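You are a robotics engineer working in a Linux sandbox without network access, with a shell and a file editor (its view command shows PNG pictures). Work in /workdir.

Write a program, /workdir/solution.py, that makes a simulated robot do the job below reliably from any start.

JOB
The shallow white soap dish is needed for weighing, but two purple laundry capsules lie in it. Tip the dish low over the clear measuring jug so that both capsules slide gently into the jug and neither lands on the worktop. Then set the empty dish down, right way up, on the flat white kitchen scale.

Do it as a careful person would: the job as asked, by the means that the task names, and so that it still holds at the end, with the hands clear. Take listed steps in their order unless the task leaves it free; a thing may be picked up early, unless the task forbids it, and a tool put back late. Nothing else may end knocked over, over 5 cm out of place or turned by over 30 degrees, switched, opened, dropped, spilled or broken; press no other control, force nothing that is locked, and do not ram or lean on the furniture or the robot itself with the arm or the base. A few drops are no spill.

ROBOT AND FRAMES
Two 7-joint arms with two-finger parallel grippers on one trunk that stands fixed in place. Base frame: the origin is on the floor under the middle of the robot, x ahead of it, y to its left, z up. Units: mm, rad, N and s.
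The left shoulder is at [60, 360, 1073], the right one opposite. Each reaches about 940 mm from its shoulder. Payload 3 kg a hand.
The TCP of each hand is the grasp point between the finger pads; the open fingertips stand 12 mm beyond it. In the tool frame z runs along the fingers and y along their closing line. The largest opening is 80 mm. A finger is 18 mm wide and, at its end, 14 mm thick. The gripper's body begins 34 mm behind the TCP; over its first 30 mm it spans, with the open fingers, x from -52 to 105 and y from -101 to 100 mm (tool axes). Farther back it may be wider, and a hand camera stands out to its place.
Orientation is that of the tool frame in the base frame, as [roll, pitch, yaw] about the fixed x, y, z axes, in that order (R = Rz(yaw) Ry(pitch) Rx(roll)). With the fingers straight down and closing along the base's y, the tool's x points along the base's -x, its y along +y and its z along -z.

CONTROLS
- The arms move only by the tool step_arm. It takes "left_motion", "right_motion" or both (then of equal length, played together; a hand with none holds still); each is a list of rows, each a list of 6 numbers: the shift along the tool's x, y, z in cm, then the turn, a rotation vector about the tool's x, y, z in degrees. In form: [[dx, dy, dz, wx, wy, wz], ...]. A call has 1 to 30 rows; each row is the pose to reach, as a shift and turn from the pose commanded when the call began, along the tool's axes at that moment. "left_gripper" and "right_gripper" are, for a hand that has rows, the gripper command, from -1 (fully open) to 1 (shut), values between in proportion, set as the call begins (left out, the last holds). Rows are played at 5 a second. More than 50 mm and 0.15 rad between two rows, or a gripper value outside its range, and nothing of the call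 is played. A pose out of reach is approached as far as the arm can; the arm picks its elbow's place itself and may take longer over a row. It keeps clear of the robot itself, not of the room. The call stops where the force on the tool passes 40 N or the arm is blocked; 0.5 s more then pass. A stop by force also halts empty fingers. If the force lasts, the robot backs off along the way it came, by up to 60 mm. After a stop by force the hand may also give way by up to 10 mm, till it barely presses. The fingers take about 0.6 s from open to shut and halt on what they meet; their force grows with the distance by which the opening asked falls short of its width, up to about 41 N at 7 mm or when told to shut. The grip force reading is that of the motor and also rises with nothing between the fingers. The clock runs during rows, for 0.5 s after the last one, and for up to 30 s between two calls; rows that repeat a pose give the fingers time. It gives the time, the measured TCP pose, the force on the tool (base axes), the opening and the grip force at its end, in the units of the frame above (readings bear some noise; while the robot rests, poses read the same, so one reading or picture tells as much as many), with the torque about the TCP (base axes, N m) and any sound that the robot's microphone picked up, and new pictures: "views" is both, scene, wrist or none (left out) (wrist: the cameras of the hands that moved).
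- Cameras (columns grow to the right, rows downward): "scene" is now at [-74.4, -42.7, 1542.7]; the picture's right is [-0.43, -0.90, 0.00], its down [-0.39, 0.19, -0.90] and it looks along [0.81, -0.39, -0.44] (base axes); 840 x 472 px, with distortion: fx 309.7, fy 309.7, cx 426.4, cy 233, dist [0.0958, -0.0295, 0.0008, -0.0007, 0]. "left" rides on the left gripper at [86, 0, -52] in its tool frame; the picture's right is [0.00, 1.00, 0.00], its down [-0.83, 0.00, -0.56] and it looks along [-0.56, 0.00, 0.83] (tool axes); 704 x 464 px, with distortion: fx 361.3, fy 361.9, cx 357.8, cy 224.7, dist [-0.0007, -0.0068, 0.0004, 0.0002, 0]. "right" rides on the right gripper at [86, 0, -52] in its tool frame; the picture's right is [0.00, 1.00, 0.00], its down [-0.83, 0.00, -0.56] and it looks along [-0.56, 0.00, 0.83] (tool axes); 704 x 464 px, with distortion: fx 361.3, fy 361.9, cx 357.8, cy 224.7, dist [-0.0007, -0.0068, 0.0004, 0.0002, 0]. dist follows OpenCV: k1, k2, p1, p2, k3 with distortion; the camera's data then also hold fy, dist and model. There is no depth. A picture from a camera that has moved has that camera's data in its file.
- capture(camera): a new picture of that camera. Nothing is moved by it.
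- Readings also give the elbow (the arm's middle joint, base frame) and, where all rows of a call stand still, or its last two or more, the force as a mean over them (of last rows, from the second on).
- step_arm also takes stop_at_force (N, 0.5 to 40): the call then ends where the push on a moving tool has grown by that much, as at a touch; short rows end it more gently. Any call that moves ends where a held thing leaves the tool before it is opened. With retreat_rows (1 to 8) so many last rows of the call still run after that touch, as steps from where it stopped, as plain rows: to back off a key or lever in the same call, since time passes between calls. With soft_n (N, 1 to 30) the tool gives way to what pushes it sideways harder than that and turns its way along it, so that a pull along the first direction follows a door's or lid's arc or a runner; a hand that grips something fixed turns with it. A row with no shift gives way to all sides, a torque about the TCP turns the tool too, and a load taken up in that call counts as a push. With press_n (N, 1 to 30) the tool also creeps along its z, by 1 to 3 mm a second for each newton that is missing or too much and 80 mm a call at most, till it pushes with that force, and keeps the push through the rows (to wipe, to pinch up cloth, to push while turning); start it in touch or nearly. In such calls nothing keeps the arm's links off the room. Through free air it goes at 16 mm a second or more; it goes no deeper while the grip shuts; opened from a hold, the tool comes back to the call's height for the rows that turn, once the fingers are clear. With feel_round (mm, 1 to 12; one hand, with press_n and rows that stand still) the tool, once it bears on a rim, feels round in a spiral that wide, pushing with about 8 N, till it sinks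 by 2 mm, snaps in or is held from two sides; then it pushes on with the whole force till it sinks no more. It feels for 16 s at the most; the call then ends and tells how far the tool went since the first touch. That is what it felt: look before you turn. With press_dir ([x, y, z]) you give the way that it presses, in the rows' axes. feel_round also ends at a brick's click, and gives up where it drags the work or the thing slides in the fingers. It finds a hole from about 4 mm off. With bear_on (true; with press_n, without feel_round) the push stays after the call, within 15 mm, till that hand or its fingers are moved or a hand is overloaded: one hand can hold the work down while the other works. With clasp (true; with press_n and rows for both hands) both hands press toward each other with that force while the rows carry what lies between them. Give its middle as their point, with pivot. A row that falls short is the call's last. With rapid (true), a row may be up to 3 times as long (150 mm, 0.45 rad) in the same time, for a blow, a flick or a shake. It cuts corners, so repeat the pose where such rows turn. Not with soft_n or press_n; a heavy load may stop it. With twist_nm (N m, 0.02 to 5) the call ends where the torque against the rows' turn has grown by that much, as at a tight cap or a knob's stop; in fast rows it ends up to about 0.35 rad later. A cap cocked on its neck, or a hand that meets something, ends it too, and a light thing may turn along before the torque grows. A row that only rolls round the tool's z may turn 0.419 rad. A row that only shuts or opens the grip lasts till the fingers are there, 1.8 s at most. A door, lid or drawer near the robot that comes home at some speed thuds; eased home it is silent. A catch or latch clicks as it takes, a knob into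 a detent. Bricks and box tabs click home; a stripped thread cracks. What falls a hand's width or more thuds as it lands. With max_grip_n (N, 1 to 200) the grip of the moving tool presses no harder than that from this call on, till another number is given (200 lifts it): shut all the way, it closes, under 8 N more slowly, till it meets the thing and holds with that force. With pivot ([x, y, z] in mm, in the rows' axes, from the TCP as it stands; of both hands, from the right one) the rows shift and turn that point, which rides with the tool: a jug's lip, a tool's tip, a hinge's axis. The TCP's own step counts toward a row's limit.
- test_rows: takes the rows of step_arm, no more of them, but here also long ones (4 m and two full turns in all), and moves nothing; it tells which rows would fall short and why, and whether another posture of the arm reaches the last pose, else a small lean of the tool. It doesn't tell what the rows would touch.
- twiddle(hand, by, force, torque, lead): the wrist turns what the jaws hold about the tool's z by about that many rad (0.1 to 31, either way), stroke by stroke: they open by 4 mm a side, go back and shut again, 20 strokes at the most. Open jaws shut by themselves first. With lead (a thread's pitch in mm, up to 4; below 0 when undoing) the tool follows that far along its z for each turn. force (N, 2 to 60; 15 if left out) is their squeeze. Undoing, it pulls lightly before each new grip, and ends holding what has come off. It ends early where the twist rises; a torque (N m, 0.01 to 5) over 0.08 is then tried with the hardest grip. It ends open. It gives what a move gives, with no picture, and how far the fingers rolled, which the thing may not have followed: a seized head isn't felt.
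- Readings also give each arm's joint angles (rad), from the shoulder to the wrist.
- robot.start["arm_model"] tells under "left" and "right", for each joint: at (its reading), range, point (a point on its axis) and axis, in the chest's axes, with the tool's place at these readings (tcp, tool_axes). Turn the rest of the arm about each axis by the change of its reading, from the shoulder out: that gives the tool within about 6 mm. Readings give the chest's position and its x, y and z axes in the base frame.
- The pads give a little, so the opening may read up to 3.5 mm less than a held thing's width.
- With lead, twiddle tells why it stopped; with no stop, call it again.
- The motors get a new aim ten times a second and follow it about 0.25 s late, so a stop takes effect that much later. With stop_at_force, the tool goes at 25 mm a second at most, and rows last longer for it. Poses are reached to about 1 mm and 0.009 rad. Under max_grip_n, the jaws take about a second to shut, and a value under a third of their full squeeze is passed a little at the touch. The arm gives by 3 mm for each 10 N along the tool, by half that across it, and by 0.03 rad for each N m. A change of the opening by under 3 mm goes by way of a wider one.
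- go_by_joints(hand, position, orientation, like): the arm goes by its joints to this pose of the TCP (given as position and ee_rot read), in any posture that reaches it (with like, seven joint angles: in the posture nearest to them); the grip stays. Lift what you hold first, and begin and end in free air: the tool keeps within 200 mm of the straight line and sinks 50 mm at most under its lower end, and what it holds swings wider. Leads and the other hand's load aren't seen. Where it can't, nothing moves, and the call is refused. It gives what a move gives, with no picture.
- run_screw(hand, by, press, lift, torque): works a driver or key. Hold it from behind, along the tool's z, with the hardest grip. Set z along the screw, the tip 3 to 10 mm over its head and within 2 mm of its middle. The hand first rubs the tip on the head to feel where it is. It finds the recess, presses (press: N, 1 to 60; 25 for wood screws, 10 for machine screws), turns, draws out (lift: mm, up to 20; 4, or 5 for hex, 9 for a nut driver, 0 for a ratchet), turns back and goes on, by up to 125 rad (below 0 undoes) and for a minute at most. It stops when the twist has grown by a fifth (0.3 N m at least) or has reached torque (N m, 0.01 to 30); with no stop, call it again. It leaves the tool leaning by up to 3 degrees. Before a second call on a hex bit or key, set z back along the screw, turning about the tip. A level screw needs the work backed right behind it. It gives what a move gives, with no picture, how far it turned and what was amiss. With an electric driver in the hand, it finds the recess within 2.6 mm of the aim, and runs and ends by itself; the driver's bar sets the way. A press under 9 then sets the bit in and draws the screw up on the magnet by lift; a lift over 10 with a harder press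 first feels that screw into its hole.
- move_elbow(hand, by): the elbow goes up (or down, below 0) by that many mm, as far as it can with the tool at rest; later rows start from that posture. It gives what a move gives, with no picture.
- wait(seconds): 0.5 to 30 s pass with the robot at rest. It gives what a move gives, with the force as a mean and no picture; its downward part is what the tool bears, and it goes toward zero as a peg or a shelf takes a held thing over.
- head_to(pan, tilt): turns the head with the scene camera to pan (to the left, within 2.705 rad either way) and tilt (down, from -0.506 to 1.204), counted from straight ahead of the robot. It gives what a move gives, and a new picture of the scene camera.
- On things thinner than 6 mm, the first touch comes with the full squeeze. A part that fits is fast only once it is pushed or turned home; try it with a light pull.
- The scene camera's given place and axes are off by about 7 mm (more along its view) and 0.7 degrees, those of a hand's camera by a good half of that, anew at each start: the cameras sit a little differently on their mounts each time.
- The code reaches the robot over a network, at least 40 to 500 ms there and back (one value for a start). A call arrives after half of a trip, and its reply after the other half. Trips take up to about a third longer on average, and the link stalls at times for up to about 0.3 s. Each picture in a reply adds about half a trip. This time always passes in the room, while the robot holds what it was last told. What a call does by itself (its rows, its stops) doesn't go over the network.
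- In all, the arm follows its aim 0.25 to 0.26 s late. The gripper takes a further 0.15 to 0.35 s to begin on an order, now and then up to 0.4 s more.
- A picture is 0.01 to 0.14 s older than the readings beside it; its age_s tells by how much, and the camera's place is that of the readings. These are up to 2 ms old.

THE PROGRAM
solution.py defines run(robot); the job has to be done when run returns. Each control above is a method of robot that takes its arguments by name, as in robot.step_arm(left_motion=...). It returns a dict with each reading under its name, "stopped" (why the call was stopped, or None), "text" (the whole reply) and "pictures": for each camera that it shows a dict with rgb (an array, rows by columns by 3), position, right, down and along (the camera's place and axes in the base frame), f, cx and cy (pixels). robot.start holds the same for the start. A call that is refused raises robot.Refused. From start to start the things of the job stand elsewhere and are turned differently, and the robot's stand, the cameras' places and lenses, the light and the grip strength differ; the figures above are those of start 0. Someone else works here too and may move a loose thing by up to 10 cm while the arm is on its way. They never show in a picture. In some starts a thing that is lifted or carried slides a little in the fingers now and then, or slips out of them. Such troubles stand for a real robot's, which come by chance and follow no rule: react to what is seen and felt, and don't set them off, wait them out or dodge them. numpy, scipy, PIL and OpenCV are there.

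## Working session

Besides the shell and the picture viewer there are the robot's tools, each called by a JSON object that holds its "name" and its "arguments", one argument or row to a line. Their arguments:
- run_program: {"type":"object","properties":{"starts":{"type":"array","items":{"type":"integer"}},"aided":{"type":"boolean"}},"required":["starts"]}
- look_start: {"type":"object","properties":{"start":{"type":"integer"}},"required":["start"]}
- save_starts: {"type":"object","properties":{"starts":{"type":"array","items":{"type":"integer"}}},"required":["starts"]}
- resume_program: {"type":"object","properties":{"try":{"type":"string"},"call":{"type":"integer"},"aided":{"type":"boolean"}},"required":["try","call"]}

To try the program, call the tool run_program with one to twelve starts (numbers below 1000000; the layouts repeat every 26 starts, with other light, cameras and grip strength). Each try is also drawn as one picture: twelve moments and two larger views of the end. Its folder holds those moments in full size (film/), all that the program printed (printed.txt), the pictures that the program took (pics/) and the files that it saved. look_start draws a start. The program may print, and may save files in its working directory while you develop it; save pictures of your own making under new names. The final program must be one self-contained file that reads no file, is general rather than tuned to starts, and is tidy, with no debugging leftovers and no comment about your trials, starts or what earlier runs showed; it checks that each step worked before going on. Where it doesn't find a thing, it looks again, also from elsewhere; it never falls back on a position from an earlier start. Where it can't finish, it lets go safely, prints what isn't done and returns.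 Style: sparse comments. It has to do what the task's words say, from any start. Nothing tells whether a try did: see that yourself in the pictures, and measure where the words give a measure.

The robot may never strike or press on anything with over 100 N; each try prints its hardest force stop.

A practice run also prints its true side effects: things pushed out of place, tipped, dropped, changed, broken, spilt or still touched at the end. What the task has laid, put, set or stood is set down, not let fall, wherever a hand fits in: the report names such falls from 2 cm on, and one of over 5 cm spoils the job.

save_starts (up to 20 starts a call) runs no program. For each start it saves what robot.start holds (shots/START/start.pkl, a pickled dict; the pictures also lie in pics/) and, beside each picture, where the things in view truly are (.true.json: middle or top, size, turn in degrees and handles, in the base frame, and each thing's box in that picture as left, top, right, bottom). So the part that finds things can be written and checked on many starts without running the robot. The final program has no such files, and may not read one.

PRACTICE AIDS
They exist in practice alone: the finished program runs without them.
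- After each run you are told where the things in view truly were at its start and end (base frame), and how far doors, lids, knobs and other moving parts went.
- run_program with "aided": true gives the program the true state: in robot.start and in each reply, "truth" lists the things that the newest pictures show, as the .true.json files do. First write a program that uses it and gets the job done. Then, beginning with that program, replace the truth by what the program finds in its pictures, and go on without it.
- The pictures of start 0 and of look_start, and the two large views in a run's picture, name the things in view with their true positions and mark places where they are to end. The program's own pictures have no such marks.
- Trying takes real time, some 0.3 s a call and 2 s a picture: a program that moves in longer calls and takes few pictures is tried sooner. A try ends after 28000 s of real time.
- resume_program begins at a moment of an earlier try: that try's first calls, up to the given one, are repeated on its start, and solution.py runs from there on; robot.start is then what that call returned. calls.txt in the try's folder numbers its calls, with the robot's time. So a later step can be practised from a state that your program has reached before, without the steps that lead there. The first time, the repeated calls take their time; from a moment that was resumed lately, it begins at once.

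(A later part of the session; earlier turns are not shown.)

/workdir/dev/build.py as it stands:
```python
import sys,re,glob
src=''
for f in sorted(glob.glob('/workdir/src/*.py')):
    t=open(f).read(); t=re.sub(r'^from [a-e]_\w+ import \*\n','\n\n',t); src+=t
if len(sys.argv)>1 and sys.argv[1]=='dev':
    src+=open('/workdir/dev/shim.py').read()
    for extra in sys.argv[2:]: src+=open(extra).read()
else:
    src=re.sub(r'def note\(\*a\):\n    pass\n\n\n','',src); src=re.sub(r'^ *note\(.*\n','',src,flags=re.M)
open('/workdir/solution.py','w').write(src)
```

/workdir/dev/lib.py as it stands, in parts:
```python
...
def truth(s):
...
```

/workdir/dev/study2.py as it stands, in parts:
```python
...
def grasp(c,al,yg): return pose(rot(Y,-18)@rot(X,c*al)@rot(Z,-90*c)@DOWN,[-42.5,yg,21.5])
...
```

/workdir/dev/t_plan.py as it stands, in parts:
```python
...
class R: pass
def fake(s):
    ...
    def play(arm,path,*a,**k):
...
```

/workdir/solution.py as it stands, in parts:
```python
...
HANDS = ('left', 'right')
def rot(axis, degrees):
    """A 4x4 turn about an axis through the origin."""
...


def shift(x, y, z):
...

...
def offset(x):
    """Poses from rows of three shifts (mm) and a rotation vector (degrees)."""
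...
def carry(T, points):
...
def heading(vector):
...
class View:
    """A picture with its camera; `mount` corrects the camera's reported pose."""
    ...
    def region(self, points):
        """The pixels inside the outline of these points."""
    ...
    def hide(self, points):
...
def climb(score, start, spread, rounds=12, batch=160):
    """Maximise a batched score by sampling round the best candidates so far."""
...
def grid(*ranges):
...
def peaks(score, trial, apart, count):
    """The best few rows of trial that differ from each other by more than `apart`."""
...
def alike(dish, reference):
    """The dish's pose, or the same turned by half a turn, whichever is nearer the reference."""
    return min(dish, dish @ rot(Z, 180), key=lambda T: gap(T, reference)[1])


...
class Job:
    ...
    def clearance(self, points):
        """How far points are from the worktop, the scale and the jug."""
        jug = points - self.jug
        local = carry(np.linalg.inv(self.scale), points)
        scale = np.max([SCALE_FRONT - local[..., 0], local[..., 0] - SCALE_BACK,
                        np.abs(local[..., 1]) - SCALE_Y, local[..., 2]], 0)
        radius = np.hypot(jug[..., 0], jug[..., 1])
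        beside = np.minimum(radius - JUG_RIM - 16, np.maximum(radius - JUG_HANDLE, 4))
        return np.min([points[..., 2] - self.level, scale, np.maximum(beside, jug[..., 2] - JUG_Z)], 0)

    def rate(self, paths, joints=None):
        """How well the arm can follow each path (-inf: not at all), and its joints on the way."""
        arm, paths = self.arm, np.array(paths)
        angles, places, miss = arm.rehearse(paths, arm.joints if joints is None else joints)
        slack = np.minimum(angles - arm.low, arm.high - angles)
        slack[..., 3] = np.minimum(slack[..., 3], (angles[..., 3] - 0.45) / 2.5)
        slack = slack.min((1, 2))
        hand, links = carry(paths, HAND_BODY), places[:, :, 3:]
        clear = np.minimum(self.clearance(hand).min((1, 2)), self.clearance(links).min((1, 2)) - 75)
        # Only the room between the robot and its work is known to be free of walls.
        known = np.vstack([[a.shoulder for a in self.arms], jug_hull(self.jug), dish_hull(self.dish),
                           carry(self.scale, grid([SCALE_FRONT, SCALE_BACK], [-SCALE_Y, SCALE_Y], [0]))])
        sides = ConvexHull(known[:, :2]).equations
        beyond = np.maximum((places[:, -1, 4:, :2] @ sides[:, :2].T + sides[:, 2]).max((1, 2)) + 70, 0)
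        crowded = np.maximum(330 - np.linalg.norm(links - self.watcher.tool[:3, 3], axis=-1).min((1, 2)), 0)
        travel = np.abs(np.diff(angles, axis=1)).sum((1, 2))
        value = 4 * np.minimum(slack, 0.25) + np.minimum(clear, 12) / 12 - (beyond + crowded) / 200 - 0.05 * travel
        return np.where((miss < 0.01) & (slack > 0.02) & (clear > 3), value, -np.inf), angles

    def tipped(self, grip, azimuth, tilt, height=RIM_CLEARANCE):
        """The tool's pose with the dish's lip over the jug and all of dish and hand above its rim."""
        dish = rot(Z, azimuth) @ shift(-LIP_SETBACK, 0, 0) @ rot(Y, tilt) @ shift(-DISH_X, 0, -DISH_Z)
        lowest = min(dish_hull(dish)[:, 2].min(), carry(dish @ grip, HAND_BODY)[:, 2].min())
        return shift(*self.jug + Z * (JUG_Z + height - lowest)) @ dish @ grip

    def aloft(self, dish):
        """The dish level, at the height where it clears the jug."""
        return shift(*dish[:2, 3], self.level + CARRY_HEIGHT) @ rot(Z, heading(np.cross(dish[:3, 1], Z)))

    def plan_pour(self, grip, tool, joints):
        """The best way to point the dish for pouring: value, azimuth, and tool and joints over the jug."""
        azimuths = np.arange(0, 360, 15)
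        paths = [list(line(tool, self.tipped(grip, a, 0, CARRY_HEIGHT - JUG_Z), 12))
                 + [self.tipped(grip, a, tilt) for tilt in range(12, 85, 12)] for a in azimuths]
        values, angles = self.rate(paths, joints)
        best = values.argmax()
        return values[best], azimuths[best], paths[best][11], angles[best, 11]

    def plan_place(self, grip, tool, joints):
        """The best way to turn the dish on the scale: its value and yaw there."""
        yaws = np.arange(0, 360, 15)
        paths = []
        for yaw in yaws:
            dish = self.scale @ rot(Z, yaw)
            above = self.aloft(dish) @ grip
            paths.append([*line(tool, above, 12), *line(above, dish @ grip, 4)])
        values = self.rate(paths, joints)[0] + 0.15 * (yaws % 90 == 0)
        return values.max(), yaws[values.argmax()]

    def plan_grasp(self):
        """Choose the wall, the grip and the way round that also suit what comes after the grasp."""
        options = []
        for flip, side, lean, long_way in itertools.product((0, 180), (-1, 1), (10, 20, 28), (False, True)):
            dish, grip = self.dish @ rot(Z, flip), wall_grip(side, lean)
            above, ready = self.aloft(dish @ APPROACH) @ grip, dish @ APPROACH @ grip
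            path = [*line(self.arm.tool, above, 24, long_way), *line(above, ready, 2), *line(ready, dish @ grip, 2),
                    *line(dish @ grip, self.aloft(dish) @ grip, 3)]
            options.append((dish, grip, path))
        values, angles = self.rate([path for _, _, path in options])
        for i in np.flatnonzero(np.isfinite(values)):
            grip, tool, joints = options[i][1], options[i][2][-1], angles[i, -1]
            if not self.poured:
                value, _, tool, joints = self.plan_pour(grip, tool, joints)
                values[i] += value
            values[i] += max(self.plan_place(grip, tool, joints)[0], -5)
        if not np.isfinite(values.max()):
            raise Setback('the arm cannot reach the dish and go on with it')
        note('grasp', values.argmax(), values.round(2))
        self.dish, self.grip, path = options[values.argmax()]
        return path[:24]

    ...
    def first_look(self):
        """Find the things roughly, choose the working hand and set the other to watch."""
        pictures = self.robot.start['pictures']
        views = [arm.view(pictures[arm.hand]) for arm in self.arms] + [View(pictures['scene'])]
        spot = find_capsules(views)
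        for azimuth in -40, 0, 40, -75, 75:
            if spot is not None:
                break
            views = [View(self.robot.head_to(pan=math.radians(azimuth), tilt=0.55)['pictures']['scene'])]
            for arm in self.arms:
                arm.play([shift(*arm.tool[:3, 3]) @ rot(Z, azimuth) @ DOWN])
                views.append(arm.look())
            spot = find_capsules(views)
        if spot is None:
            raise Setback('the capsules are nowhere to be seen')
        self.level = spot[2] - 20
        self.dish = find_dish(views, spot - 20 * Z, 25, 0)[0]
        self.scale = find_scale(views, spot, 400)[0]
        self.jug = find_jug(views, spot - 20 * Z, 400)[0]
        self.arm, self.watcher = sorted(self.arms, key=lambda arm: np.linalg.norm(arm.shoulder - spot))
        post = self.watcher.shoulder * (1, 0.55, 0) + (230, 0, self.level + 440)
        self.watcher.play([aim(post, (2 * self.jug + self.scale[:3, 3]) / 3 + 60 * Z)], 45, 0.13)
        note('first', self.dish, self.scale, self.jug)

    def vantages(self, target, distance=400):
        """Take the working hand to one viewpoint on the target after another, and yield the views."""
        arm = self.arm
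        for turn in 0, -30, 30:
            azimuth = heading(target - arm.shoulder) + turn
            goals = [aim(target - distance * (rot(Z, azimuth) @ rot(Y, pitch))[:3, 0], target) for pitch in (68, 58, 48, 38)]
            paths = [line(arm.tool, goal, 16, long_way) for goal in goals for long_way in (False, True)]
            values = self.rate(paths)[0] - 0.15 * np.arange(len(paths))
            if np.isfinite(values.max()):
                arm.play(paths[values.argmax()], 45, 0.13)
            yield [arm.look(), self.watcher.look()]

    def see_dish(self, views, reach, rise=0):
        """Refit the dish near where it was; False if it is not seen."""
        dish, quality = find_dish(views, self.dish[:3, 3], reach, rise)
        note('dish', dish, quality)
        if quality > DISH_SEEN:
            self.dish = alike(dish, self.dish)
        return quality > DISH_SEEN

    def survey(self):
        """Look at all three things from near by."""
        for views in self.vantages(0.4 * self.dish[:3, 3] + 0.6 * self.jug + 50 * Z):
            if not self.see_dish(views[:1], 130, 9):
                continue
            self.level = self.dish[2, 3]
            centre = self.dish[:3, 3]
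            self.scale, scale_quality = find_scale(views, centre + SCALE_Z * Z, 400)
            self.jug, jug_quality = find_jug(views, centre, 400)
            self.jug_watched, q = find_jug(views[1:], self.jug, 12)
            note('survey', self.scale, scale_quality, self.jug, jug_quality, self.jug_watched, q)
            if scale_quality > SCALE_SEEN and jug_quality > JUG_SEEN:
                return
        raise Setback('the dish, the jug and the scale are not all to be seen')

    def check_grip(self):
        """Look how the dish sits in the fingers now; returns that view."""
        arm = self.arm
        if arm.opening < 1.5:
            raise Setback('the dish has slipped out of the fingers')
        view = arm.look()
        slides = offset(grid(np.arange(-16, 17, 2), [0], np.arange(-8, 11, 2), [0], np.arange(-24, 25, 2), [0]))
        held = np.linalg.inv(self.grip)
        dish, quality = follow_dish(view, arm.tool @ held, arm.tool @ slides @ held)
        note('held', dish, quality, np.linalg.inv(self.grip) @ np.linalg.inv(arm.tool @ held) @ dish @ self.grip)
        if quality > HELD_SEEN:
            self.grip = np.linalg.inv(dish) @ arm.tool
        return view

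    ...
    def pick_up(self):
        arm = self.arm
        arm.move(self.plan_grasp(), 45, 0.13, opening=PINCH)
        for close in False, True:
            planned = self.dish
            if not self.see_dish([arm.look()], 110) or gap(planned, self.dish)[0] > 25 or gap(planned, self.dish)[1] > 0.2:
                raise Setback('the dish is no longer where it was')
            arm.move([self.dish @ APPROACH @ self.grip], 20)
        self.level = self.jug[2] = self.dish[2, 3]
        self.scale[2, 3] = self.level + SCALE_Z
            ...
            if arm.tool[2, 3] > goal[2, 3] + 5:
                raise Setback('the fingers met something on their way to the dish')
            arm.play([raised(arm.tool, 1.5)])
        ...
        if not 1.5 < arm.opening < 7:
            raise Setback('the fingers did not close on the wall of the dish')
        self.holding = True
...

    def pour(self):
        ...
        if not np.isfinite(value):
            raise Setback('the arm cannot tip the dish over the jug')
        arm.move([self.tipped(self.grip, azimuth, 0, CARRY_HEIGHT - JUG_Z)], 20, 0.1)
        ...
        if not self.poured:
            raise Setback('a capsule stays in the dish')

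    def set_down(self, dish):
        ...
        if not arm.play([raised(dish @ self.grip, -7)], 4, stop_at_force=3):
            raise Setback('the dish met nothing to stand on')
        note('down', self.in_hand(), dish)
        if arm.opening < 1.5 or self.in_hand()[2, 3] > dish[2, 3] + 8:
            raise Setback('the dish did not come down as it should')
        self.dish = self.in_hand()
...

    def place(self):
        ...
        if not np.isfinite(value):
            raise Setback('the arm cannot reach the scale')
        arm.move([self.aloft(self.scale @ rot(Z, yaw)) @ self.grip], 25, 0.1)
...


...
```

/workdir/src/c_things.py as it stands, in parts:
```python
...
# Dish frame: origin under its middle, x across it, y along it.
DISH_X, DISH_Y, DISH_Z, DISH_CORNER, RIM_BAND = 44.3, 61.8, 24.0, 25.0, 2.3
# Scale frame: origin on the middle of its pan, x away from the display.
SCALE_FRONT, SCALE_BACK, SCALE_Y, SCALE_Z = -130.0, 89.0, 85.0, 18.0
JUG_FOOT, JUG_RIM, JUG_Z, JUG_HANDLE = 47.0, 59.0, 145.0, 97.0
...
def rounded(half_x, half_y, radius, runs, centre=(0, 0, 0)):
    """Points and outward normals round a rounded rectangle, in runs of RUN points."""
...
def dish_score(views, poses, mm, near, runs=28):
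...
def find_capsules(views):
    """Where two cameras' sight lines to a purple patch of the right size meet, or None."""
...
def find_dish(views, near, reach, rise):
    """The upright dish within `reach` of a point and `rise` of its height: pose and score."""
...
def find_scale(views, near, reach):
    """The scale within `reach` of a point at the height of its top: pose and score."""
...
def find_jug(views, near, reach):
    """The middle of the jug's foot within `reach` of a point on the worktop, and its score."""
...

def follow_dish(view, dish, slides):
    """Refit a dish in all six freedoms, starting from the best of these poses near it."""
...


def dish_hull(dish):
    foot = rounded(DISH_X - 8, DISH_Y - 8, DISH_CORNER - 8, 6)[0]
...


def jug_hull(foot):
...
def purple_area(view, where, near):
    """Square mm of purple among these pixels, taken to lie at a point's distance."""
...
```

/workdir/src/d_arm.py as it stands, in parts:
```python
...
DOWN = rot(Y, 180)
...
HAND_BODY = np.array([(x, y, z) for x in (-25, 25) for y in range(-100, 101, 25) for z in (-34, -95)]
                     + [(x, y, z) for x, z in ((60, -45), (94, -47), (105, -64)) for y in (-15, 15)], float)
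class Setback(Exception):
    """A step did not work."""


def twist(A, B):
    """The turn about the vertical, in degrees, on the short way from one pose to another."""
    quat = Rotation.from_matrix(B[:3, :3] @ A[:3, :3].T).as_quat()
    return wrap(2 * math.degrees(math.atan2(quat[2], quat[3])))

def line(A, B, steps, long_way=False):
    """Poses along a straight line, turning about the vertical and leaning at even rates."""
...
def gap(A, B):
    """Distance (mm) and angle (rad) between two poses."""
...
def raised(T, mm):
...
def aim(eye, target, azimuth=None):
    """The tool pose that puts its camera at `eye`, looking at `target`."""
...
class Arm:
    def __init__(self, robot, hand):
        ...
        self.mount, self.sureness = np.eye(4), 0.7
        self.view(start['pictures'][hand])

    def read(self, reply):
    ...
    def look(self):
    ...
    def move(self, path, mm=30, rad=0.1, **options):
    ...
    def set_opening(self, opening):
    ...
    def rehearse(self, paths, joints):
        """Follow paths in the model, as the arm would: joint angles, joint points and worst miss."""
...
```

View /workdir/runs/010_start2/film.png

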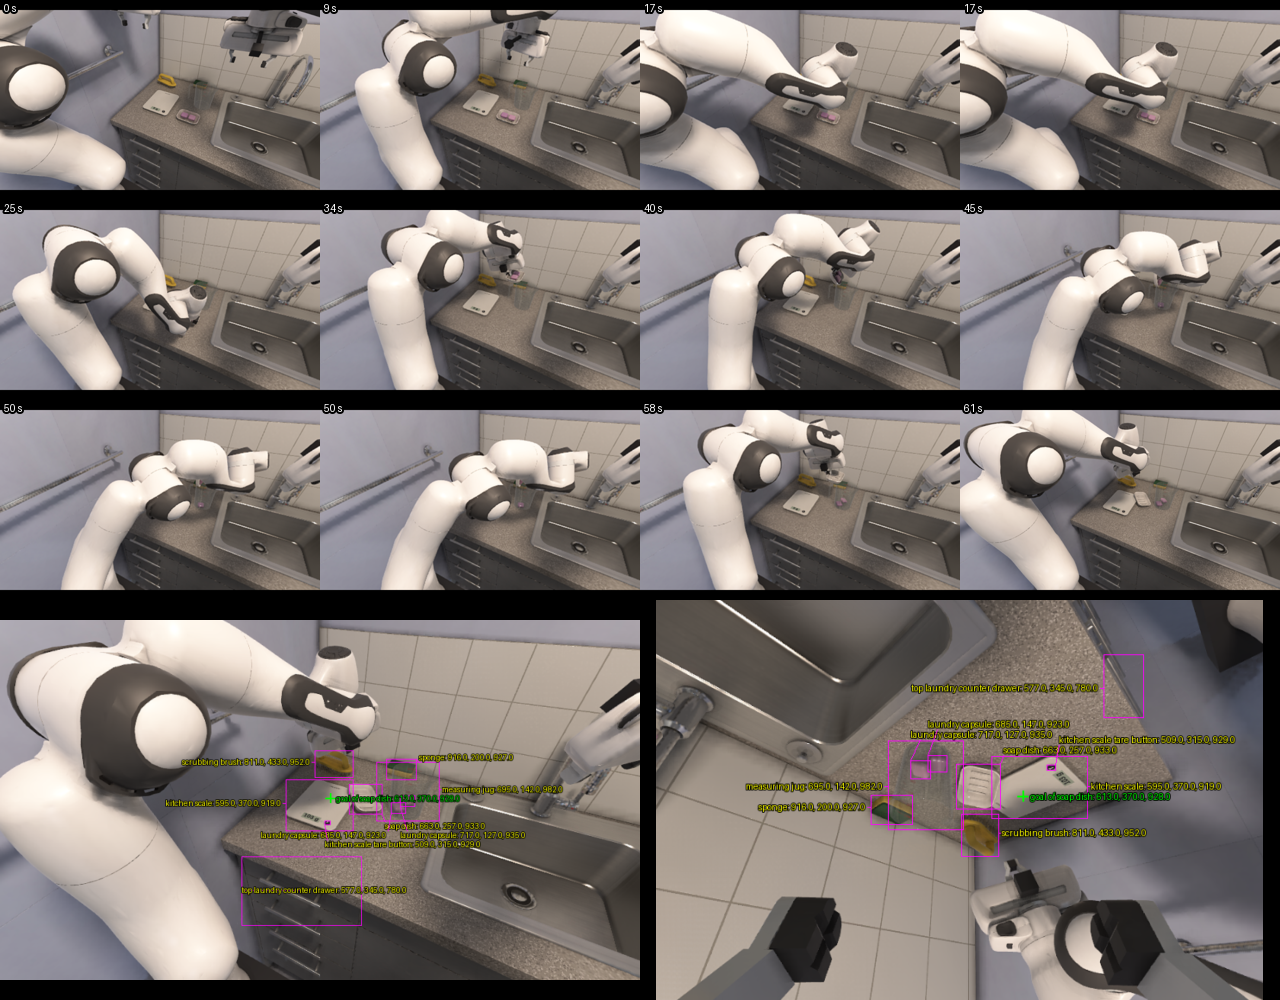

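```bash
cd /workdir && cp -r src src_old && python3 - <<'EOF'
import re
p='src/c_things.py'; t=open(p).read()
t=t.replace("44.3, 61.8, 24.0, 25.0, 2.3","44.7, 62.2, 24.0, 25.0, 3.0")
a=t.index("def follow_dish"); b=t.index("def dish_hull")
t=t[:a]+'''def follow_dish(view, frame, dish, trial, expected, spread):
    """Refit a dish that has shifted and turned about `frame`, likely by `expected` +- `spread`."""
    local = np.linalg.inv(frame) @ dish
    near = (dish @ shift(0, 0, DISH_Z))[:3, 3]

    def score(x, mm, runs=44):
        doubt = np.log1p(np.square((x - expected) / spread)).sum(-1)
        return dish_score([view], frame @ offset(x) @ local, mm, near, runs) - 0.05 * doubt

    fits = []
    for x in peaks(lambda x: score(x, 1.2, 16), trial, 3, 3):
        x = climb(lambda x: score(x, 0.8), x, np.minimum(spread, 1.5), 6, 96)[0]
        fits.append(climb(lambda x: score(x, 0.35), x, np.minimum(spread, 1.5) / 3, 8, 96))
    x, quality = max(fits, key=lambda fit: fit[1])
    return frame @ offset(x) @ local, x, quality


'''+t[b:]
open(p,'w').write(t)

p='src/d_arm.py'; t=open(p).read()
t=t.replace('''    """A step did not work."""

''','''    """A step did not work."""


class Moved(Setback):
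    """A thing stands elsewhere now; the step can simply be aimed anew."""

''',1)
open(p,'w').write(t)
EOF
cat > src/e_job.py <<'EOF'
from d_arm import *
# ---------------------------------------------------------------- the job

APPROACH = shift(-22, 0, 66)
WALL_SLOPE = 18
CARRY_HEIGHT = JUG_Z + 32
PINCH = 12
SAFE_BITE = 9
LIP_SETBACK = 27
RIM_CLEARANCE = 10
ATTEMPTS = 10
DISH_SEEN, HELD_SEEN, SCALE_SEEN, JUG_SEEN = 2.0, 1.0, 0.3, 0.3


def wall_grip(side, lean):
    """The tool in the dish's frame, pinching the long wall at -x with a fingertip level with its foot."""
    height = 17.3 + 0.105 * lean
    across = 1.7 - DISH_X + (DISH_Z - height) * math.tan(math.radians(WALL_SLOPE))
    return shift(across, -6 * side, height) @ rot(Y, -WALL_SLOPE) @ rot(X, side * lean) @ rot(Z, -90 * side) @ DOWN


def alike(dish, reference):
    """The dish's pose, or the same turned by half a turn, whichever is nearer the reference."""
    return min(dish, dish @ rot(Z, 180), key=lambda T: gap(T, reference)[1])


def note(*a):
    pass


class Job:
    def __init__(self, robot):
        self.robot = robot
        self.arms = [Arm(robot, hand) for hand in HANDS]
        self.arm = self.watcher = None
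        self.dish = self.scale = self.jug = self.level = None
        self.parallax = np.zeros(3)
        self.grip = self.pinch = self.slide = None
        self.level_felt = self.holding = self.poured = self.placed = self.in_jug = self.spilt = False
        self.regrips = 0

    # -- planning

    def clearance(self, points):
        """How far points are from the worktop, the scale and the jug."""
        jug = points - self.jug
        local = carry(np.linalg.inv(self.scale), points)
        scale = np.max([SCALE_FRONT - local[..., 0], local[..., 0] - SCALE_BACK,
                        np.abs(local[..., 1]) - SCALE_Y, local[..., 2]], 0)
        radius = np.hypot(jug[..., 0], jug[..., 1])
        beside = np.minimum(radius - JUG_RIM - 16, np.maximum(radius - JUG_HANDLE, 4))
        return np.min([points[..., 2] - self.level, scale, np.maximum(beside, jug[..., 2] - JUG_Z)], 0)

    def rate(self, paths, joints=None):
        """How well the arm can follow each path (-inf: not at all), and its joints on the way."""
        arm, paths = self.arm, np.array(paths)
        angles, places, miss = arm.rehearse(paths, arm.joints if joints is None else joints)
        slack = np.minimum(angles - arm.low, arm.high - angles)
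        slack[..., 3] = np.minimum(slack[..., 3], (angles[..., 3] - 0.45) / 2.5)
        slack = slack.min((1, 2))
        hand, links = carry(paths, HAND_BODY), places[:, :, 3:]
        clear = np.minimum(self.clearance(hand).min((1, 2)), self.clearance(links).min((1, 2)) - 75)
        # Only the room between the robot and its work is known to be free of walls.
        known = np.vstack([[a.shoulder for a in self.arms], jug_hull(self.jug), dish_hull(self.dish),
                           carry(self.scale, grid([SCALE_FRONT, SCALE_BACK], [-SCALE_Y, SCALE_Y], [0]))])
        sides = ConvexHull(known[:, :2]).equations
        beyond = np.maximum((places[:, -1, 4:, :2] @ sides[:, :2].T + sides[:, 2]).max((1, 2)) + 70, 0)
        crowded = np.maximum(330 - np.linalg.norm(links - self.watcher.tool[:3, 3], axis=-1).min((1, 2)), 0)
        travel = np.abs(np.diff(angles, axis=1)).sum((1, 2))
        value = 4 * np.minimum(slack, 0.25) + np.minimum(clear, 12) / 12 - (beyond + crowded) / 200 - 0.05 * travel
        return np.where((miss < 0.01) & (slack > 0.02) & (clear > 3), value, -np.inf), angles

    def tipped(self, grip, azimuth, tilt, height=RIM_CLEARANCE):
        """The tool's pose with the dish's lip over the jug and all of dish and hand above its rim."""
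        dish = rot(Z, azimuth) @ shift(-LIP_SETBACK, 0, 0) @ rot(Y, tilt) @ shift(-DISH_X, 0, -DISH_Z)
        lowest = min(dish_hull(dish)[:, 2].min(), carry(dish @ grip, HAND_BODY)[:, 2].min())
        return shift(*self.jug + Z * (JUG_Z + height - lowest)) @ dish @ grip

    def aloft(self, dish):
        """The dish level, at the height where it clears the jug."""
        return shift(*dish[:2, 3], self.level + CARRY_HEIGHT) @ rot(Z, heading(np.cross(dish[:3, 1], Z)))

    def plan_pour(self, grip, tool, joints):
        """The best way to point the dish for pouring: value, azimuth, and tool and joints over the jug."""
        azimuths = np.arange(0, 360, 15)
        paths = [list(line(tool, self.tipped(grip, a, 0, CARRY_HEIGHT - JUG_Z), 12))
                 + [self.tipped(grip, a, tilt) for tilt in range(12, 97, 12)] for a in azimuths]
        values, angles = self.rate(paths, joints)
        best = values.argmax()
        return values[best], azimuths[best], paths[best][11], angles[best, 11]

    def rate_landings(self, spots, grip, tool, joints):
        return self.rate([[*line(tool, self.aloft(spot) @ grip, 12), *line(self.aloft(spot) @ grip, spot @ grip, 4)]
                          for spot in spots], joints)[0]

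    def plan_place(self, grip, tool, joints):
        """The best way to turn the dish on the scale: its value and yaw there."""
        yaws = np.arange(0, 360, 15)
        values = self.rate_landings([self.scale @ rot(Z, yaw) for yaw in yaws], grip, tool, joints)
        values += 0.15 * (yaws % 90 == 0)
        return values.max(), yaws[values.argmax()]

    def plan_grasp(self):
        """Choose the wall, the grip and the way round that also suit what comes after the grasp."""
        options = []
        for flip, side, lean, long_way in itertools.product((0, 180), (-1, 1), (10, 20, 28), (False, True)):
            dish, grip = self.dish @ rot(Z, flip), wall_grip(side, lean)
            above, ready = self.aloft(dish @ APPROACH) @ grip, dish @ APPROACH @ grip
            path = [*line(self.arm.tool, above, 24, long_way), *line(above, ready, 2), *line(ready, dish @ grip, 2),
                    *line(dish @ grip, self.aloft(dish) @ grip, 3)]
            options.append((dish, grip, path))
        values, angles = self.rate([path for _, _, path in options])
        for i in np.flatnonzero(np.isfinite(values)):
            grip, tool, joints = options[i][1], options[i][2][-1], angles[i, -1]
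            if not self.poured:
                value, _, tool, joints = self.plan_pour(grip, tool, joints)
                values[i] += value
            values[i] += max(self.plan_place(grip, tool, joints)[0], -5)
        if not np.isfinite(values.max()):
            raise Setback('the arm cannot reach the dish and go on with it')
        note('grasp', values.argmax(), values.round(2))
        self.dish, self.grip, path = options[values.argmax()]
        return path[:24]

    # -- looking

    def first_look(self):
        """Find the things roughly, choose the working hand and set the other to watch."""
        pictures = self.robot.start['pictures']
        views = [View(pictures['scene'])]
        views += [arm.view(pictures[arm.hand]) for arm in self.arms]
        spot = find_capsules(views)
        for azimuth in -40, 0, 40, -75, 75:
            if spot is not None:
                break
            views = [View(self.robot.head_to(pan=math.radians(azimuth), tilt=0.55)['pictures']['scene'])]
            for arm in self.arms:
                arm.play([shift(*arm.tool[:3, 3]) @ rot(Z, azimuth) @ DOWN])
                views.append(arm.look())
            spot = find_capsules(views)
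        if spot is None:
            raise Setback('the capsules are nowhere to be seen')
        self.level = spot[2] - 20
        self.dish = find_dish(views, spot - 20 * Z, 25, 0)[0]
        self.scale = find_scale(views, spot, 400)[0]
        self.jug = find_jug(views, spot - 20 * Z, 400)[0]
        self.arm, self.watcher = sorted(self.arms, key=lambda arm: np.linalg.norm(arm.shoulder - spot))
        self.post_watcher(0)
        note('first', self.dish, self.scale, self.jug)

    def post_watcher(self, lower):
        post = self.watcher.shoulder * (1, 0.55, 0) + (230, 0, self.level + 440 - lower)
        self.watcher.play([aim(post, (2 * self.jug + self.scale[:3, 3]) / 3 + 60 * Z)], 45, 0.13)

    def vantages(self, target, distance=400):
        """Take the working hand to one viewpoint on the target after another, and yield the views."""
        arm = self.arm
        for turn in 0, -30, 30:
            azimuth = heading(target - arm.shoulder) + turn
            goals = [aim(target - distance * (rot(Z, azimuth) @ rot(Y, pitch))[:3, 0], target)
                     for pitch in (68, 58, 48, 38)]
            paths = [line(arm.tool, goal, 16, long_way) for goal in goals for long_way in (False, True)]
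            values = self.rate(paths)[0] - 0.15 * np.arange(len(paths))
            if np.isfinite(values.max()):
                arm.play(paths[values.argmax()], 45, 0.13, opening=80)
            yield [arm.look(), self.watcher.look()]

    def see_dish(self, view, reach, rise=0):
        """Refit the dish near where it was; False if it is not seen."""
        dish, quality = find_dish([view], self.dish[:3, 3], reach, rise)
        note('dish', dish, quality)
        if quality > DISH_SEEN:
            self.dish = alike(dish, self.dish)
        return quality > DISH_SEEN

    def loaded(self, view, dish):
        area = purple_area(view, view.region(dish_hull(dish)), dish[:3, 3] + DISH_Z * Z)
        note('purple', area)
        return area > 150

    def survey(self):
        """Look at all the things from near by, and see how far the job has come."""
        for reach, views in zip((130, 200, 260), self.vantages(0.4 * self.dish[:3, 3] + 0.6 * self.jug + 50 * Z)):
            if not self.see_dish(views[0], reach, 9):
                continue
            if not self.level_felt:
                self.level = self.dish[2, 3]
            centre = np.r_[self.dish[:2, 3], self.level]
            scale, scale_quality = find_scale(views, centre + SCALE_Z * Z, 400)
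            jug, jug_quality = find_jug(views, centre, 400)
            note('survey', scale, scale_quality, jug, jug_quality)
            if scale_quality > SCALE_SEEN and jug_quality > JUG_SEEN:
                break
        else:
            raise Setback('the dish, the jug and the scale are not all to be seen')
        self.scale, self.jug = scale, jug
        watched, quality = find_jug(views[1:], jug, 0)
        self.parallax = (jug - watched) * (quality > JUG_SEEN and np.linalg.norm(jug - watched) < 15)
        view = views[0]
        self.poured = not self.loaded(view, self.dish)
        self.placed = self.poured and np.hypot(*(self.dish - self.scale)[:2, 3]) < 30
        worktop = view.region(centre + rounded(300, 300, 300, 6)[0])
        vessels = view.region(jug_hull(jug)), view.region(dish_hull(self.dish))
        areas = purple_area(view, vessels[0], jug), purple_area(view, worktop & ~vessels[0] & ~vessels[1], centre)
        self.in_jug, self.spilt = areas[0] > 150, areas[1] > 400
        note('state', self.parallax, quality, self.poured, self.placed, *areas)

    def check_grip(self):
        """Look how the dish sits in the fingers now; returns that view."""
        arm = self.arm
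        if arm.opening < 1.5:
            raise Setback('the dish has slipped out of the fingers')
        view = arm.look()
        slides = self.slide + grid(np.arange(-12, 13, 2), [0], np.arange(-6, 11, 2), [0], np.arange(-20, 21, 2), [0])
        dish, slide, quality = follow_dish(view, arm.tool, arm.tool @ np.linalg.inv(self.pinch), slides,
                                           self.slide, np.array([3, 0.7, 3, 1.5, 4, 0.7]))
        if quality > HELD_SEEN:
            self.grip, self.slide = np.linalg.inv(dish) @ arm.tool, slide * (1, 0, 1, 0, 1, 0)
        note('held', dish, quality, slide, self.bite())
        return view

    def in_hand(self):
        return self.arm.tool @ np.linalg.inv(self.grip)

    def bite(self):
        """How far the fingertips reach down the dish's wall."""
        return DISH_Z - (self.grip @ shift(0, 0, 12))[2, 3]

    def check_jug(self, view):
        """Make sure that the jug still stands where it stood; `view` is the holding hand's."""
        view.hide(dish_hull(self.in_hand()))
        for lower in None, 110, 0:
            if lower is not None:
                self.post_watcher(lower)
            jug, quality = find_jug([self.watcher.look()], self.jug, 120)
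            note('watch', jug + self.parallax, quality, *find_jug([view], self.jug, 120))
            jug, quality = max((jug + self.parallax, quality), find_jug([view], self.jug, 120), key=lambda fit: fit[1])
            if quality > JUG_SEEN:
                if np.linalg.norm(jug - self.jug) < 12:
                    return
                self.jug = jug
                raise Moved('the jug has been moved')
        raise Setback('the jug is not to be seen')

    def check_scale(self, view):
        """Refit the scale under the held dish; `view` is the holding hand's."""
        views = [view, self.watcher.look()]
        for view in views:
            view.hide(dish_hull(self.in_hand()))
        scale, quality = find_scale(views, self.scale[:3, 3], 120)
        note('scale', scale, quality)
        if quality < SCALE_SEEN:
            raise Setback('the scale is not to be seen')
        distance, angle = gap(scale, self.scale)
        if distance > 15 or angle > 0.2:
            self.scale = scale
            self.scale[2, 3] = self.level + SCALE_Z
            raise Moved('the scale has been moved')

    # -- the steps

    def pick_up(self):
        arm = self.arm
        arm.move(self.plan_grasp(), 45, 0.13, opening=PINCH)
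        for near in False, True:
            planned = self.dish
            if not self.see_dish(arm.look(), 110):
                raise Setback('the dish is no longer to be seen')
            distance, angle = gap(planned, self.dish)
            if distance > 30 or angle > 0.2:
                raise Moved('the dish has been moved')
            arm.move([self.dish @ (shift(-3, 0, 9) if near else APPROACH) @ self.grip], 20)
        goal = self.dish @ self.grip
        touched = arm.play([goal @ shift(0, 0, 2)], 2, stop_at_force=3)
        note('touch', bool(touched), arm.tool[2, 3] - goal[2, 3])
        if arm.tool[2, 3] > goal[2, 3] + 4:
            raise Setback('the fingers met something on their way to the dish')
        arm.set_opening(0)
        if not 1.5 < arm.opening < 7:
            raise Setback('the fingers did not close on the wall of the dish')
        if not self.level_felt:
            self.level = self.jug[2] = self.dish[2, 3] + (arm.tool - goal)[2, 3] * bool(touched)
            self.scale[2, 3] = self.level + SCALE_Z
        self.level_felt = self.holding = True
        self.pinch, self.slide = self.grip, np.zeros(6)
        arm.move([raised(arm.tool, CARRY_HEIGHT)], 20)

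    def pour(self):
        arm = self.arm
        self.check_grip()
        value, azimuth = self.plan_pour(self.grip, arm.tool, arm.joints)[:2]
        note('pour', value, azimuth)
        if not np.isfinite(value):
            raise Setback('the arm cannot tip the dish over the jug')
        for stage in [(0, CARRY_HEIGHT - JUG_Z)], [(22, 26), (44, 16)]:
            arm.move([self.tipped(self.grip, azimuth, *step) for step in stage], 20, 0.09)
            self.check_jug(self.check_grip())
            if self.bite() < SAFE_BITE and self.regrips < 2:
                self.regrips += 1
                raise Setback('the dish is sliding out of the fingers')
        for start, goal in (48, 76), (80, 92), (96, 104):
            path = [self.tipped(self.grip, azimuth, tilt) for tilt in range(start, goal + 1, 2)]
            arm.move(path + path[-1:] * 2, 10, 0.04)
            self.poured = not self.loaded(self.check_grip(), self.in_hand())
            if self.poured:
                self.level_off()
                return
        raise Setback('a capsule stays in the dish')

    def level_off(self):
        """Bring the held dish level, clear of everything on the worktop."""
        dish = self.in_hand()
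        path = []
        for T in line(dish, self.aloft(dish), 8):
            lowest = min(dish_hull(T)[:, 2].min(), carry(T @ self.grip, HAND_BODY)[:, 2].min())
            path.append(raised(T @ self.grip, max(self.level + CARRY_HEIGHT - lowest, 0) * (T[2, 2] < 0.95)))
        self.arm.move(path, 25, 0.14)

    def set_down(self, dish):
        arm = self.arm
        if not arm.play([raised(dish @ self.grip, -8)], 3, stop_at_force=3):
            raise Setback('the dish met nothing to stand on')
        note('down', self.in_hand(), dish)
        if arm.opening < 1.5 or self.in_hand()[2, 3] > dish[2, 3] + 8:
            raise Setback('the dish did not come down as it should')
        self.dish = dish
        arm.play([arm.tool] + [raised(arm.tool, 1.5)] * 4, opening=PINCH)
        self.holding = False
        self.withdraw()

    def withdraw(self):
        """Take the empty fingers up along the dish's wall, then above the jug."""
        arm = self.arm
        clear = shift(*self.dish[:3, :3] @ APPROACH[:3, 3]) @ arm.tool
        arm.move([clear], 15)
        arm.move([raised(clear, max(self.level + CARRY_HEIGHT + 50 - clear[2, 3], 0))], 35)

    def place(self):
        arm = self.arm
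        value, yaw = self.plan_place(self.grip, arm.tool, arm.joints)
        note('place', value, yaw)
        if not np.isfinite(value):
            raise Setback('the arm cannot reach the scale')
        spot = self.scale @ rot(Z, yaw)
        arm.move([self.aloft(spot) @ self.grip], 30, 0.12)
        for height in 35, 10:
            self.check_scale(self.check_grip())
            arm.move([raised(spot, height) @ self.grip], 25)
        self.set_down(spot)

    def put_back(self):
        """Stand the held dish on the worktop, at or near the place it came from."""
        arm = self.arm
        moves = grid(np.arange(-60, 61, 20), np.arange(-60, 61, 20), [self.level - self.dish[2, 3]])
        spots = [shift(*move) @ self.dish for move in moves]
        room = np.array([self.clearance(carry(spot, rounded(DISH_X, DISH_Y, DISH_CORNER, 8, 15 * Z)[0])).min()
                         for spot in spots])
        values = np.maximum(self.rate_landings(spots, self.grip, arm.tool, arm.joints), -20)
        spot = spots[np.argmax(values + room - np.linalg.norm(moves, axis=1) / 20)]
        arm.move([self.aloft(spot) @ self.grip], 30, 0.12)
        for height in 35, 10:
            self.check_grip()
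            arm.move([raised(spot, height) @ self.grip], 25)
        self.set_down(spot)

    def regroup(self, keep_hold):
        """After a setback, get to a state from which the job can go on."""
        arm = self.arm
        if self.holding and arm.opening > 1.5:
            self.level_off()
            if not keep_hold:
                self.put_back()
        elif arm is not None:
            if self.holding:
                self.dish = shift(0, 0, -CARRY_HEIGHT) @ self.aloft(self.in_hand())
                self.holding = False
            if arm.tool[2, 3] < self.level + CARRY_HEIGHT:
                arm.set_opening(PINCH)
                self.withdraw()

    def advance(self):
        if self.arm is None:
            self.first_look()
        if not self.holding:
            self.survey()
            if self.placed:
                return
            self.pick_up()
        if not self.poured:
            self.pour()
        self.place()


def run(robot):
    job = Job(robot)
    for attempt in range(ATTEMPTS):
        try:
            job.advance()
        except (Setback, robot.Refused) as trouble:
            print('Setback:', trouble)
            note('SETBACK', trouble)
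            try:
                job.regroup(isinstance(trouble, Moved) and attempt < ATTEMPTS - 2)
            except (Setback, robot.Refused) as trouble:
                print('Setback:', trouble)
                note('SETBACK2', trouble)
        if job.placed:
            break
    print(job.poured, job.placed, job.in_jug, job.spilt)
EOF
python3 dev/build.py dev && python3 -c "import ast;ast.parse(open('solution.py').read())" && cd dev && time python3 t_plan.py $(seq 0 25)
```

```text
0 r pitch 58 flip0 side0 lean1 way0 4.28 n 6 pour 1.25 90 place 1.48 90 miss 0.001 0.000 slack 0.40 q4 0.82
1 r pitch 68 flip0 side0 lean0 way0 4.47 n 3 pour 1.20 75 place 1.75 75 miss 0.000 0.000 slack 0.43 q4 1.37
2 l pitch 68 flip0 side1 lean0 way0 3.98 n 4 pour 0.65 270 place 1.88 0 miss 0.000 0.000 slack 0.43 q4 1.38
3 r pitch 68 flip1 side1 lean0 way0 4.69 n 4 pour 1.55 90 place 1.97 90 miss 0.000 0.000 slack 0.97 q4 1.08
4 r pitch 68 flip0 side0 lean0 way0 4.82 n 4 pour 1.30 75 place 1.89 90 miss 0.000 0.000 slack 0.33 q4 1.05
5 l pitch 68 flip0 side1 lean1 way0 4.33 n 6 pour 0.99 270 place 1.81 0 miss 0.001 0.000 slack 0.26 q4 1.66
6 r pitch 68 flip0 side0 lean0 way0 4.66 n 3 pour 1.22 75 place 1.96 90 miss 0.000 0.000 slack 0.31 q4 1.55
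7 r pitch 68 flip0 side0 lean0 way0 4.77 n 4 pour 1.27 75 place 1.96 90 miss 0.000 0.000 slack 0.39 q4 1.24
8 r pitch 68 flip0 side0 lean0 way0 4.78 n 7 pour 1.30 75 place 1.95 90 miss 0.000 0.000 slack 0.40 q4 0.97
9 r pitch 68 flip0 side0 lean0 way0 4.22 n 3 pour 0.98 75 place 1.96 90 miss 0.000 0.000 slack 0.47 q4 1.44
10 r pitch 58 flip0 side0 lean0 way0 4.89 n 5 pour 1.27 90 place 1.95 90 miss 0.000 0.000 slack 0.27 q4 1.07
11 r pitch 68 flip0 side0 lean0 way0 4.87 n 3 pour 1.33 60 place 1.78 0 miss 0.000 0.000 slack 0.63 q4 1.27
12 r pitch 68 flip0 side0 lean0 way0 4.82 n 4 pour 1.29 60 place 1.98 90 miss 0.000 0.000 slack 0.66 q4 1.59
13 r pitch 68 flip0 side0 lean0 way0 5.05 n 3 pour 1.31 60 place 1.99 90 miss 0.000 0.000 slack 0.48 q4 1.27
14 r pitch 68 flip0 side0 lean0 way0 4.44 n 4 pour 1.22 75 place 1.74 45 miss 0.000 0.000 slack 0.43 q4 1.37
15 r pitch 68 flip0 side0 lean0 way0 4.60 n 3 pour 1.26 75 place 1.80 75 miss 0.000 0.000 slack 0.39 q4 1.50
16 r pitch 58 flip0 side0 lean0 way0 4.77 n 6 pour 1.30 90 place 1.80 90 miss 0.000 0.000 slack 0.31 q4 0.99
17 r pitch 68 flip0 side0 lean0 way0 4.49 n 4 pour 1.13 75 place 1.98 90 miss 0.000 0.000 slack 0.40 q4 1.31
18 r pitch 58 flip0 side0 lean0 way0 4.47 n 6 pour 1.03 90 place 1.94 90 miss 0.000 0.000 slack 0.44 q4 0.99
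19 r pitch 68 flip0 side0 lean0 way0 4.27 n 3 pour 1.10 75 place 1.72 60 miss 0.000 0.000 slack 0.47 q4 1.10
20 r pitch 68 flip0 side0 lean0 way0 4.51 n 4 pour 1.13 75 place 1.95 90 miss 0.000 0.000 slack 0.39 q4 1.43
21 r pitch 68 flip0 side0 lean0 way0 4.71 n 3 pour 1.25 75 place 1.97 90 miss 0.000 0.000 slack 0.30 q4 1.42
22 r pitch 68 flip0 side0 lean0 way0 4.72 n 3 pour 1.25 75 place 1.97 90 miss 0.000 0.000 slack 0.34 q4 1.44
23 r pitch 68 flip0 side0 lean0 way0 4.28 n 6 pour 1.03 90 place 1.96 90 miss 0.000 0.000 slack 0.27 q4 1.17
24 r pitch 68 flip0 side0 lean0 way0 4.78 n 3 pour 1.32 75 place 1.72 30 miss 0.000 0.000 slack 0.32 q4 1.40
25 r pitch 68 flip0 side0 lean0 way0 3.68 n 3 pour 0.93 90 place 1.69 60 miss 0.000 0.000 slack 0.30 q4 1.07
real	0m32.559s
user	0m31.547s
sys	0m1.053s
```

```bash
cd /workdir/dev && cat room.py | head -30; python3 - <<'EOF'
from lib import *
for s in range(26):
    T=truth(s); print(s,T['soap dish']['yaw'],{k[:14]:(v.get('centre') or v.get('top'))[:2] for k,v in T.items() if any(w in k for w in ('top laundry','tap','spout','brush','sponge'))})
EOF
```

```text
from lib import *
st=load(2); v=View(st['pictures']['scene']); o=v.pose[:3,3]
def hit(px,ax,val): r=v.rays([px])[0]; return o+r*(val-o[ax])/r[ax]
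a=hit((291,290),2,910); b=hit((419,170),2,910); print(a,b)
wy=(a[1]+b[1])/2; br=hit((284,105),1,wy); print('bracket',br,'end',hit((322,111),2,br[2]),hit((185,175),2,br[2]))
print('tap',hit((712,248),2,915),[hit(p,1,-247) for p in ((808,119),(770,226),(760,150),(812,170))])
for s in range(26):
    T=truth(s); print(s,{k[:9]:t.get('centre') for k,t in T.items() if 'tap' in k or 'drawer' in k},end=' ')
0 45.0 {}
1 45.0 {}
2 90.0 {'tap spout': [800.0, -247.0]}
3 45.0 {'tap spout': [603.0, -741.0]}
4 45.0 {'tap spout': [603.0, -740.0]}
5 90.0 {}
6 45.0 {'tap spout': [568.0, -776.0]}
7 45.0 {'tap spout': [638.0, -776.0]}
8 45.0 {'tap spout': [568.0, -776.0]}
9 45.0 {}
10 45.0 {'tap spout': [568.0, -776.0]}
11 45.0 {'tap spout': [568.0, -776.0]}
12 45.0 {}
13 45.0 {}
14 45.0 {}
15 45.0 {}
16 45.0 {}
17 45.0 {}
18 45.0 {}
19 45.0 {'tap spout': [568.0, -705.0]}
20 45.0 {}
21 45.0 {}
22 45.0 {}
23 45.0 {}
24 45.0 {}
25 45.0 {}
```

```bash
cd /workdir/dev && cat > t_room.py <<'EOF'
from t_plan import *
TAP={2:(800,-247),5:(800,-247),3:(603,-741),4:(603,-741),6:(568,-776),8:(568,-776),10:(568,-776),11:(568,-776),7:(638,-776),19:(568,-705)}
def to_room(s,P):
    t=TAP.get(s%26,(603,-741)); a=0 if s%26 in (2,5) else 45
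    return carry(shift(800,-247,0)@rot(Z,a)@shift(-t[0],-t[1],0),P)
def seg(P,a,b):
    a,b=np.array(a,float),np.array(b,float); t=np.clip((P-a)@(b-a)/((b-a)@(b-a)),0,1); return np.linalg.norm(P-a-t[...,None]*(b-a),axis=-1)
def room_clear(s,trace):
    T=np.array([t for t,_ in trace]); L=np.array([p for _,p in trace])
    H=carry(T,HAND_BODY).reshape(-1,3); W=np.concatenate([L[:,3:].reshape(-1,3),((L[:,3]+L[:,4])/2),carry(T,np.array([[0,0,-120.],[0,0,-170.]])).reshape(-1,3)])
    out=[]
    for P,r in ((H,5),(W,65)):
        P=to_room(s,P)
        out.append([(571-P[:,1]).min()-r,(922-P[:,0]).min()-r,seg(P,(424,498,1280),(-200,498,1280)).min()-r-12,min(seg(P,(875,-239,910),(875,-239,1200)).min(),seg(P,(875,-240,1230),(720,-247,1230)).min(),seg(P,(708,-247,1094),(708,-247,1200)).min())-r-15])
    return np.min(out,0).round()
if __name__=='__main__':
  for s in range(26):
    job=fake(s); arm=job.arm; w=job.watcher; job.post_watcher(0); job.post_watcher(110); job.post_watcher(0)
    next(job.vantages(0.4*job.dish[:3,3]+0.6*job.jug+50*Z))
    arm.play(job.plan_grasp()); arm.play([job.dish@APPROACH@job.grip,job.dish@job.grip,job.aloft(job.dish)@job.grip]); a=room_clear(s,arm.trace); arm.trace=[]
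    v,az=job.plan_pour(job.grip,arm.tool,arm.joints)[:2]
    arm.play([job.tipped(job.grip,az,0,32)]+[job.tipped(job.grip,az,t) for t in range(8,105,8)]); arm.move=arm.play; job.level_off(); b=room_clear(s,arm.trace); arm.trace=[]
    v2,yaw=job.plan_place(job.grip,arm.tool,arm.joints)
    d=job.scale@rot(Z,yaw); arm.play([job.aloft(d)@job.grip,d@job.grip]); job.dish=d; job.withdraw(); next(job.vantages(0.4*job.dish[:3,3]+0.6*job.jug+50*Z)); c=room_clear(s,arm.trace)
    Q=np.array(arm.qs)
    print(s,'*' if s in TAP else ' ',room_clear(s,w.trace),a,b,c,'miss %.3f slack %.2f'%(arm.miss,np.minimum(Q-arm.low,arm.high-Q).min()),flush=True)
EOF
python3 t_room.py
```

```text
0   [218. 747. 173. 704.] [200. 316. 116. 308.] [212.  89. 128. 153.] [ 79. 135.  57. 200.] miss 0.001 slack 0.41
1   [268. 774. 184. 656.] [300. 352. 216. 304.] [263. 203. 198. 141.] [138. 234.  90. 210.] miss 0.000 slack 0.43
2 * [488. 393. 414. 260.] [ 81. 265.  95. 343.] [144. 136. 104. 151.] [110. 146.  55. 366.] miss 0.000 slack 0.43
3 * [271. 769. 187. 651.] [300. 319. 221. 199.] [284.  90. 227. 136.] [151. 135. 106. 179.] miss 0.000 slack 0.97
4 * [270. 745. 185. 663.] [266. 289. 181. 260.] [284. 111. 199. 100.] [117. 144.  89. 159.] miss 0.000 slack 0.33
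5 * [471. 484. 410. 282.] [ 85. 301.  63. 444.] [ 67. 185.  24. 295.] [ 25. 196.  -0. 493.] miss 0.001 slack 0.26
6 * [223. 764. 141. 667.] [300. 312. 216. 209.] [274. 173. 213. 120.] [151. 206. 100. 189.] miss 0.000 slack 0.31
7 * [269. 826. 184. 712.] [300. 358. 215. 251.] [267. 181. 206. 129.] [151. 216. 100. 198.] miss 0.000 slack 0.39
8 * [218. 734. 134. 676.] [222. 267. 137. 265.] [220.  73. 154. 146.] [ 72. 109.  60. 203.] miss 0.000 slack 0.40
9   [267. 798. 182. 696.] [300. 381. 216. 316.] [251. 223. 185. 161.] [151. 257. 100. 232.] miss 0.000 slack 0.47
10 * [215. 751. 130. 690.] [235. 310. 150. 241.] [207.  56. 162. 162.] [ 85. 102.  68. 210.] miss 0.000 slack 0.28
11 * [224. 758. 142. 669.] [370. 321. 286. 236.] [251. 184. 179. 116.] [171. 204.  87. 168.] miss 0.000 slack 0.63
12   [273. 731. 190. 639.] [350. 349. 265. 233.] [318. 218. 240.  74.] [200. 238. 146. 138.] miss 0.000 slack 0.66
13   [273. 738. 190. 614.] [410. 283. 325. 206.] [304. 114. 246.  50.] [261. 144. 210. 118.] miss 0.000 slack 0.48
14   [268. 761. 184. 684.] [350. 344. 265. 298.] [240. 176. 181. 154.] [188. 209. 125. 213.] miss 0.000 slack 0.43
15   [271. 786. 188. 685.] [350. 351. 265. 270.] [285. 195. 220. 117.] [192. 227. 136. 188.] miss 0.000 slack 0.39
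16   [261. 742. 177. 656.] [259. 337. 174. 293.] [242. 115. 186. 163.] [110. 156.  85. 217.] miss 0.000 slack 0.32
17   [269. 729. 184. 637.] [350. 339. 265. 271.] [242. 152. 190. 148.] [200. 193. 145. 209.] miss 0.000 slack 0.40
18   [256. 774. 172. 694.] [250. 343. 166. 307.] [190. 108. 144. 171.] [101. 155.  63. 214.] miss 0.000 slack 0.44
19 * [231. 675. 181. 641.] [267. 320. 183. 256.] [262. 183. 199. 134.] [105. 211.  80. 207.] miss 0.001 slack 0.47
20   [271. 805. 188. 702.] [300. 365. 216. 272.] [310. 213. 233. 105.] [151. 242. 100. 174.] miss 0.000 slack 0.39
21   [271. 719. 188. 625.] [350. 322. 266. 256.] [291. 135. 239.  98.] [201. 175. 146. 163.] miss 0.000 slack 0.30
22   [271. 794. 188. 695.] [353. 332. 268. 270.] [284. 153. 228. 106.] [202. 191. 147. 173.] miss 0.000 slack 0.34
23   [262. 812. 177. 710.] [300. 337. 215. 328.] [233. 131. 175. 181.] [151. 181. 100. 237.] miss 0.000 slack 0.27
24   [272. 709. 189. 597.] [391. 309. 306. 244.] [281. 141. 229. 108.] [232. 168. 157. 157.] miss 0.000 slack 0.32
25   [202. 775. 155. 731.] [250. 399. 166. 363.] [248. 245. 179. 212.] [ 88. 278.  40. 269.] miss 0.000 slack 0.30
```

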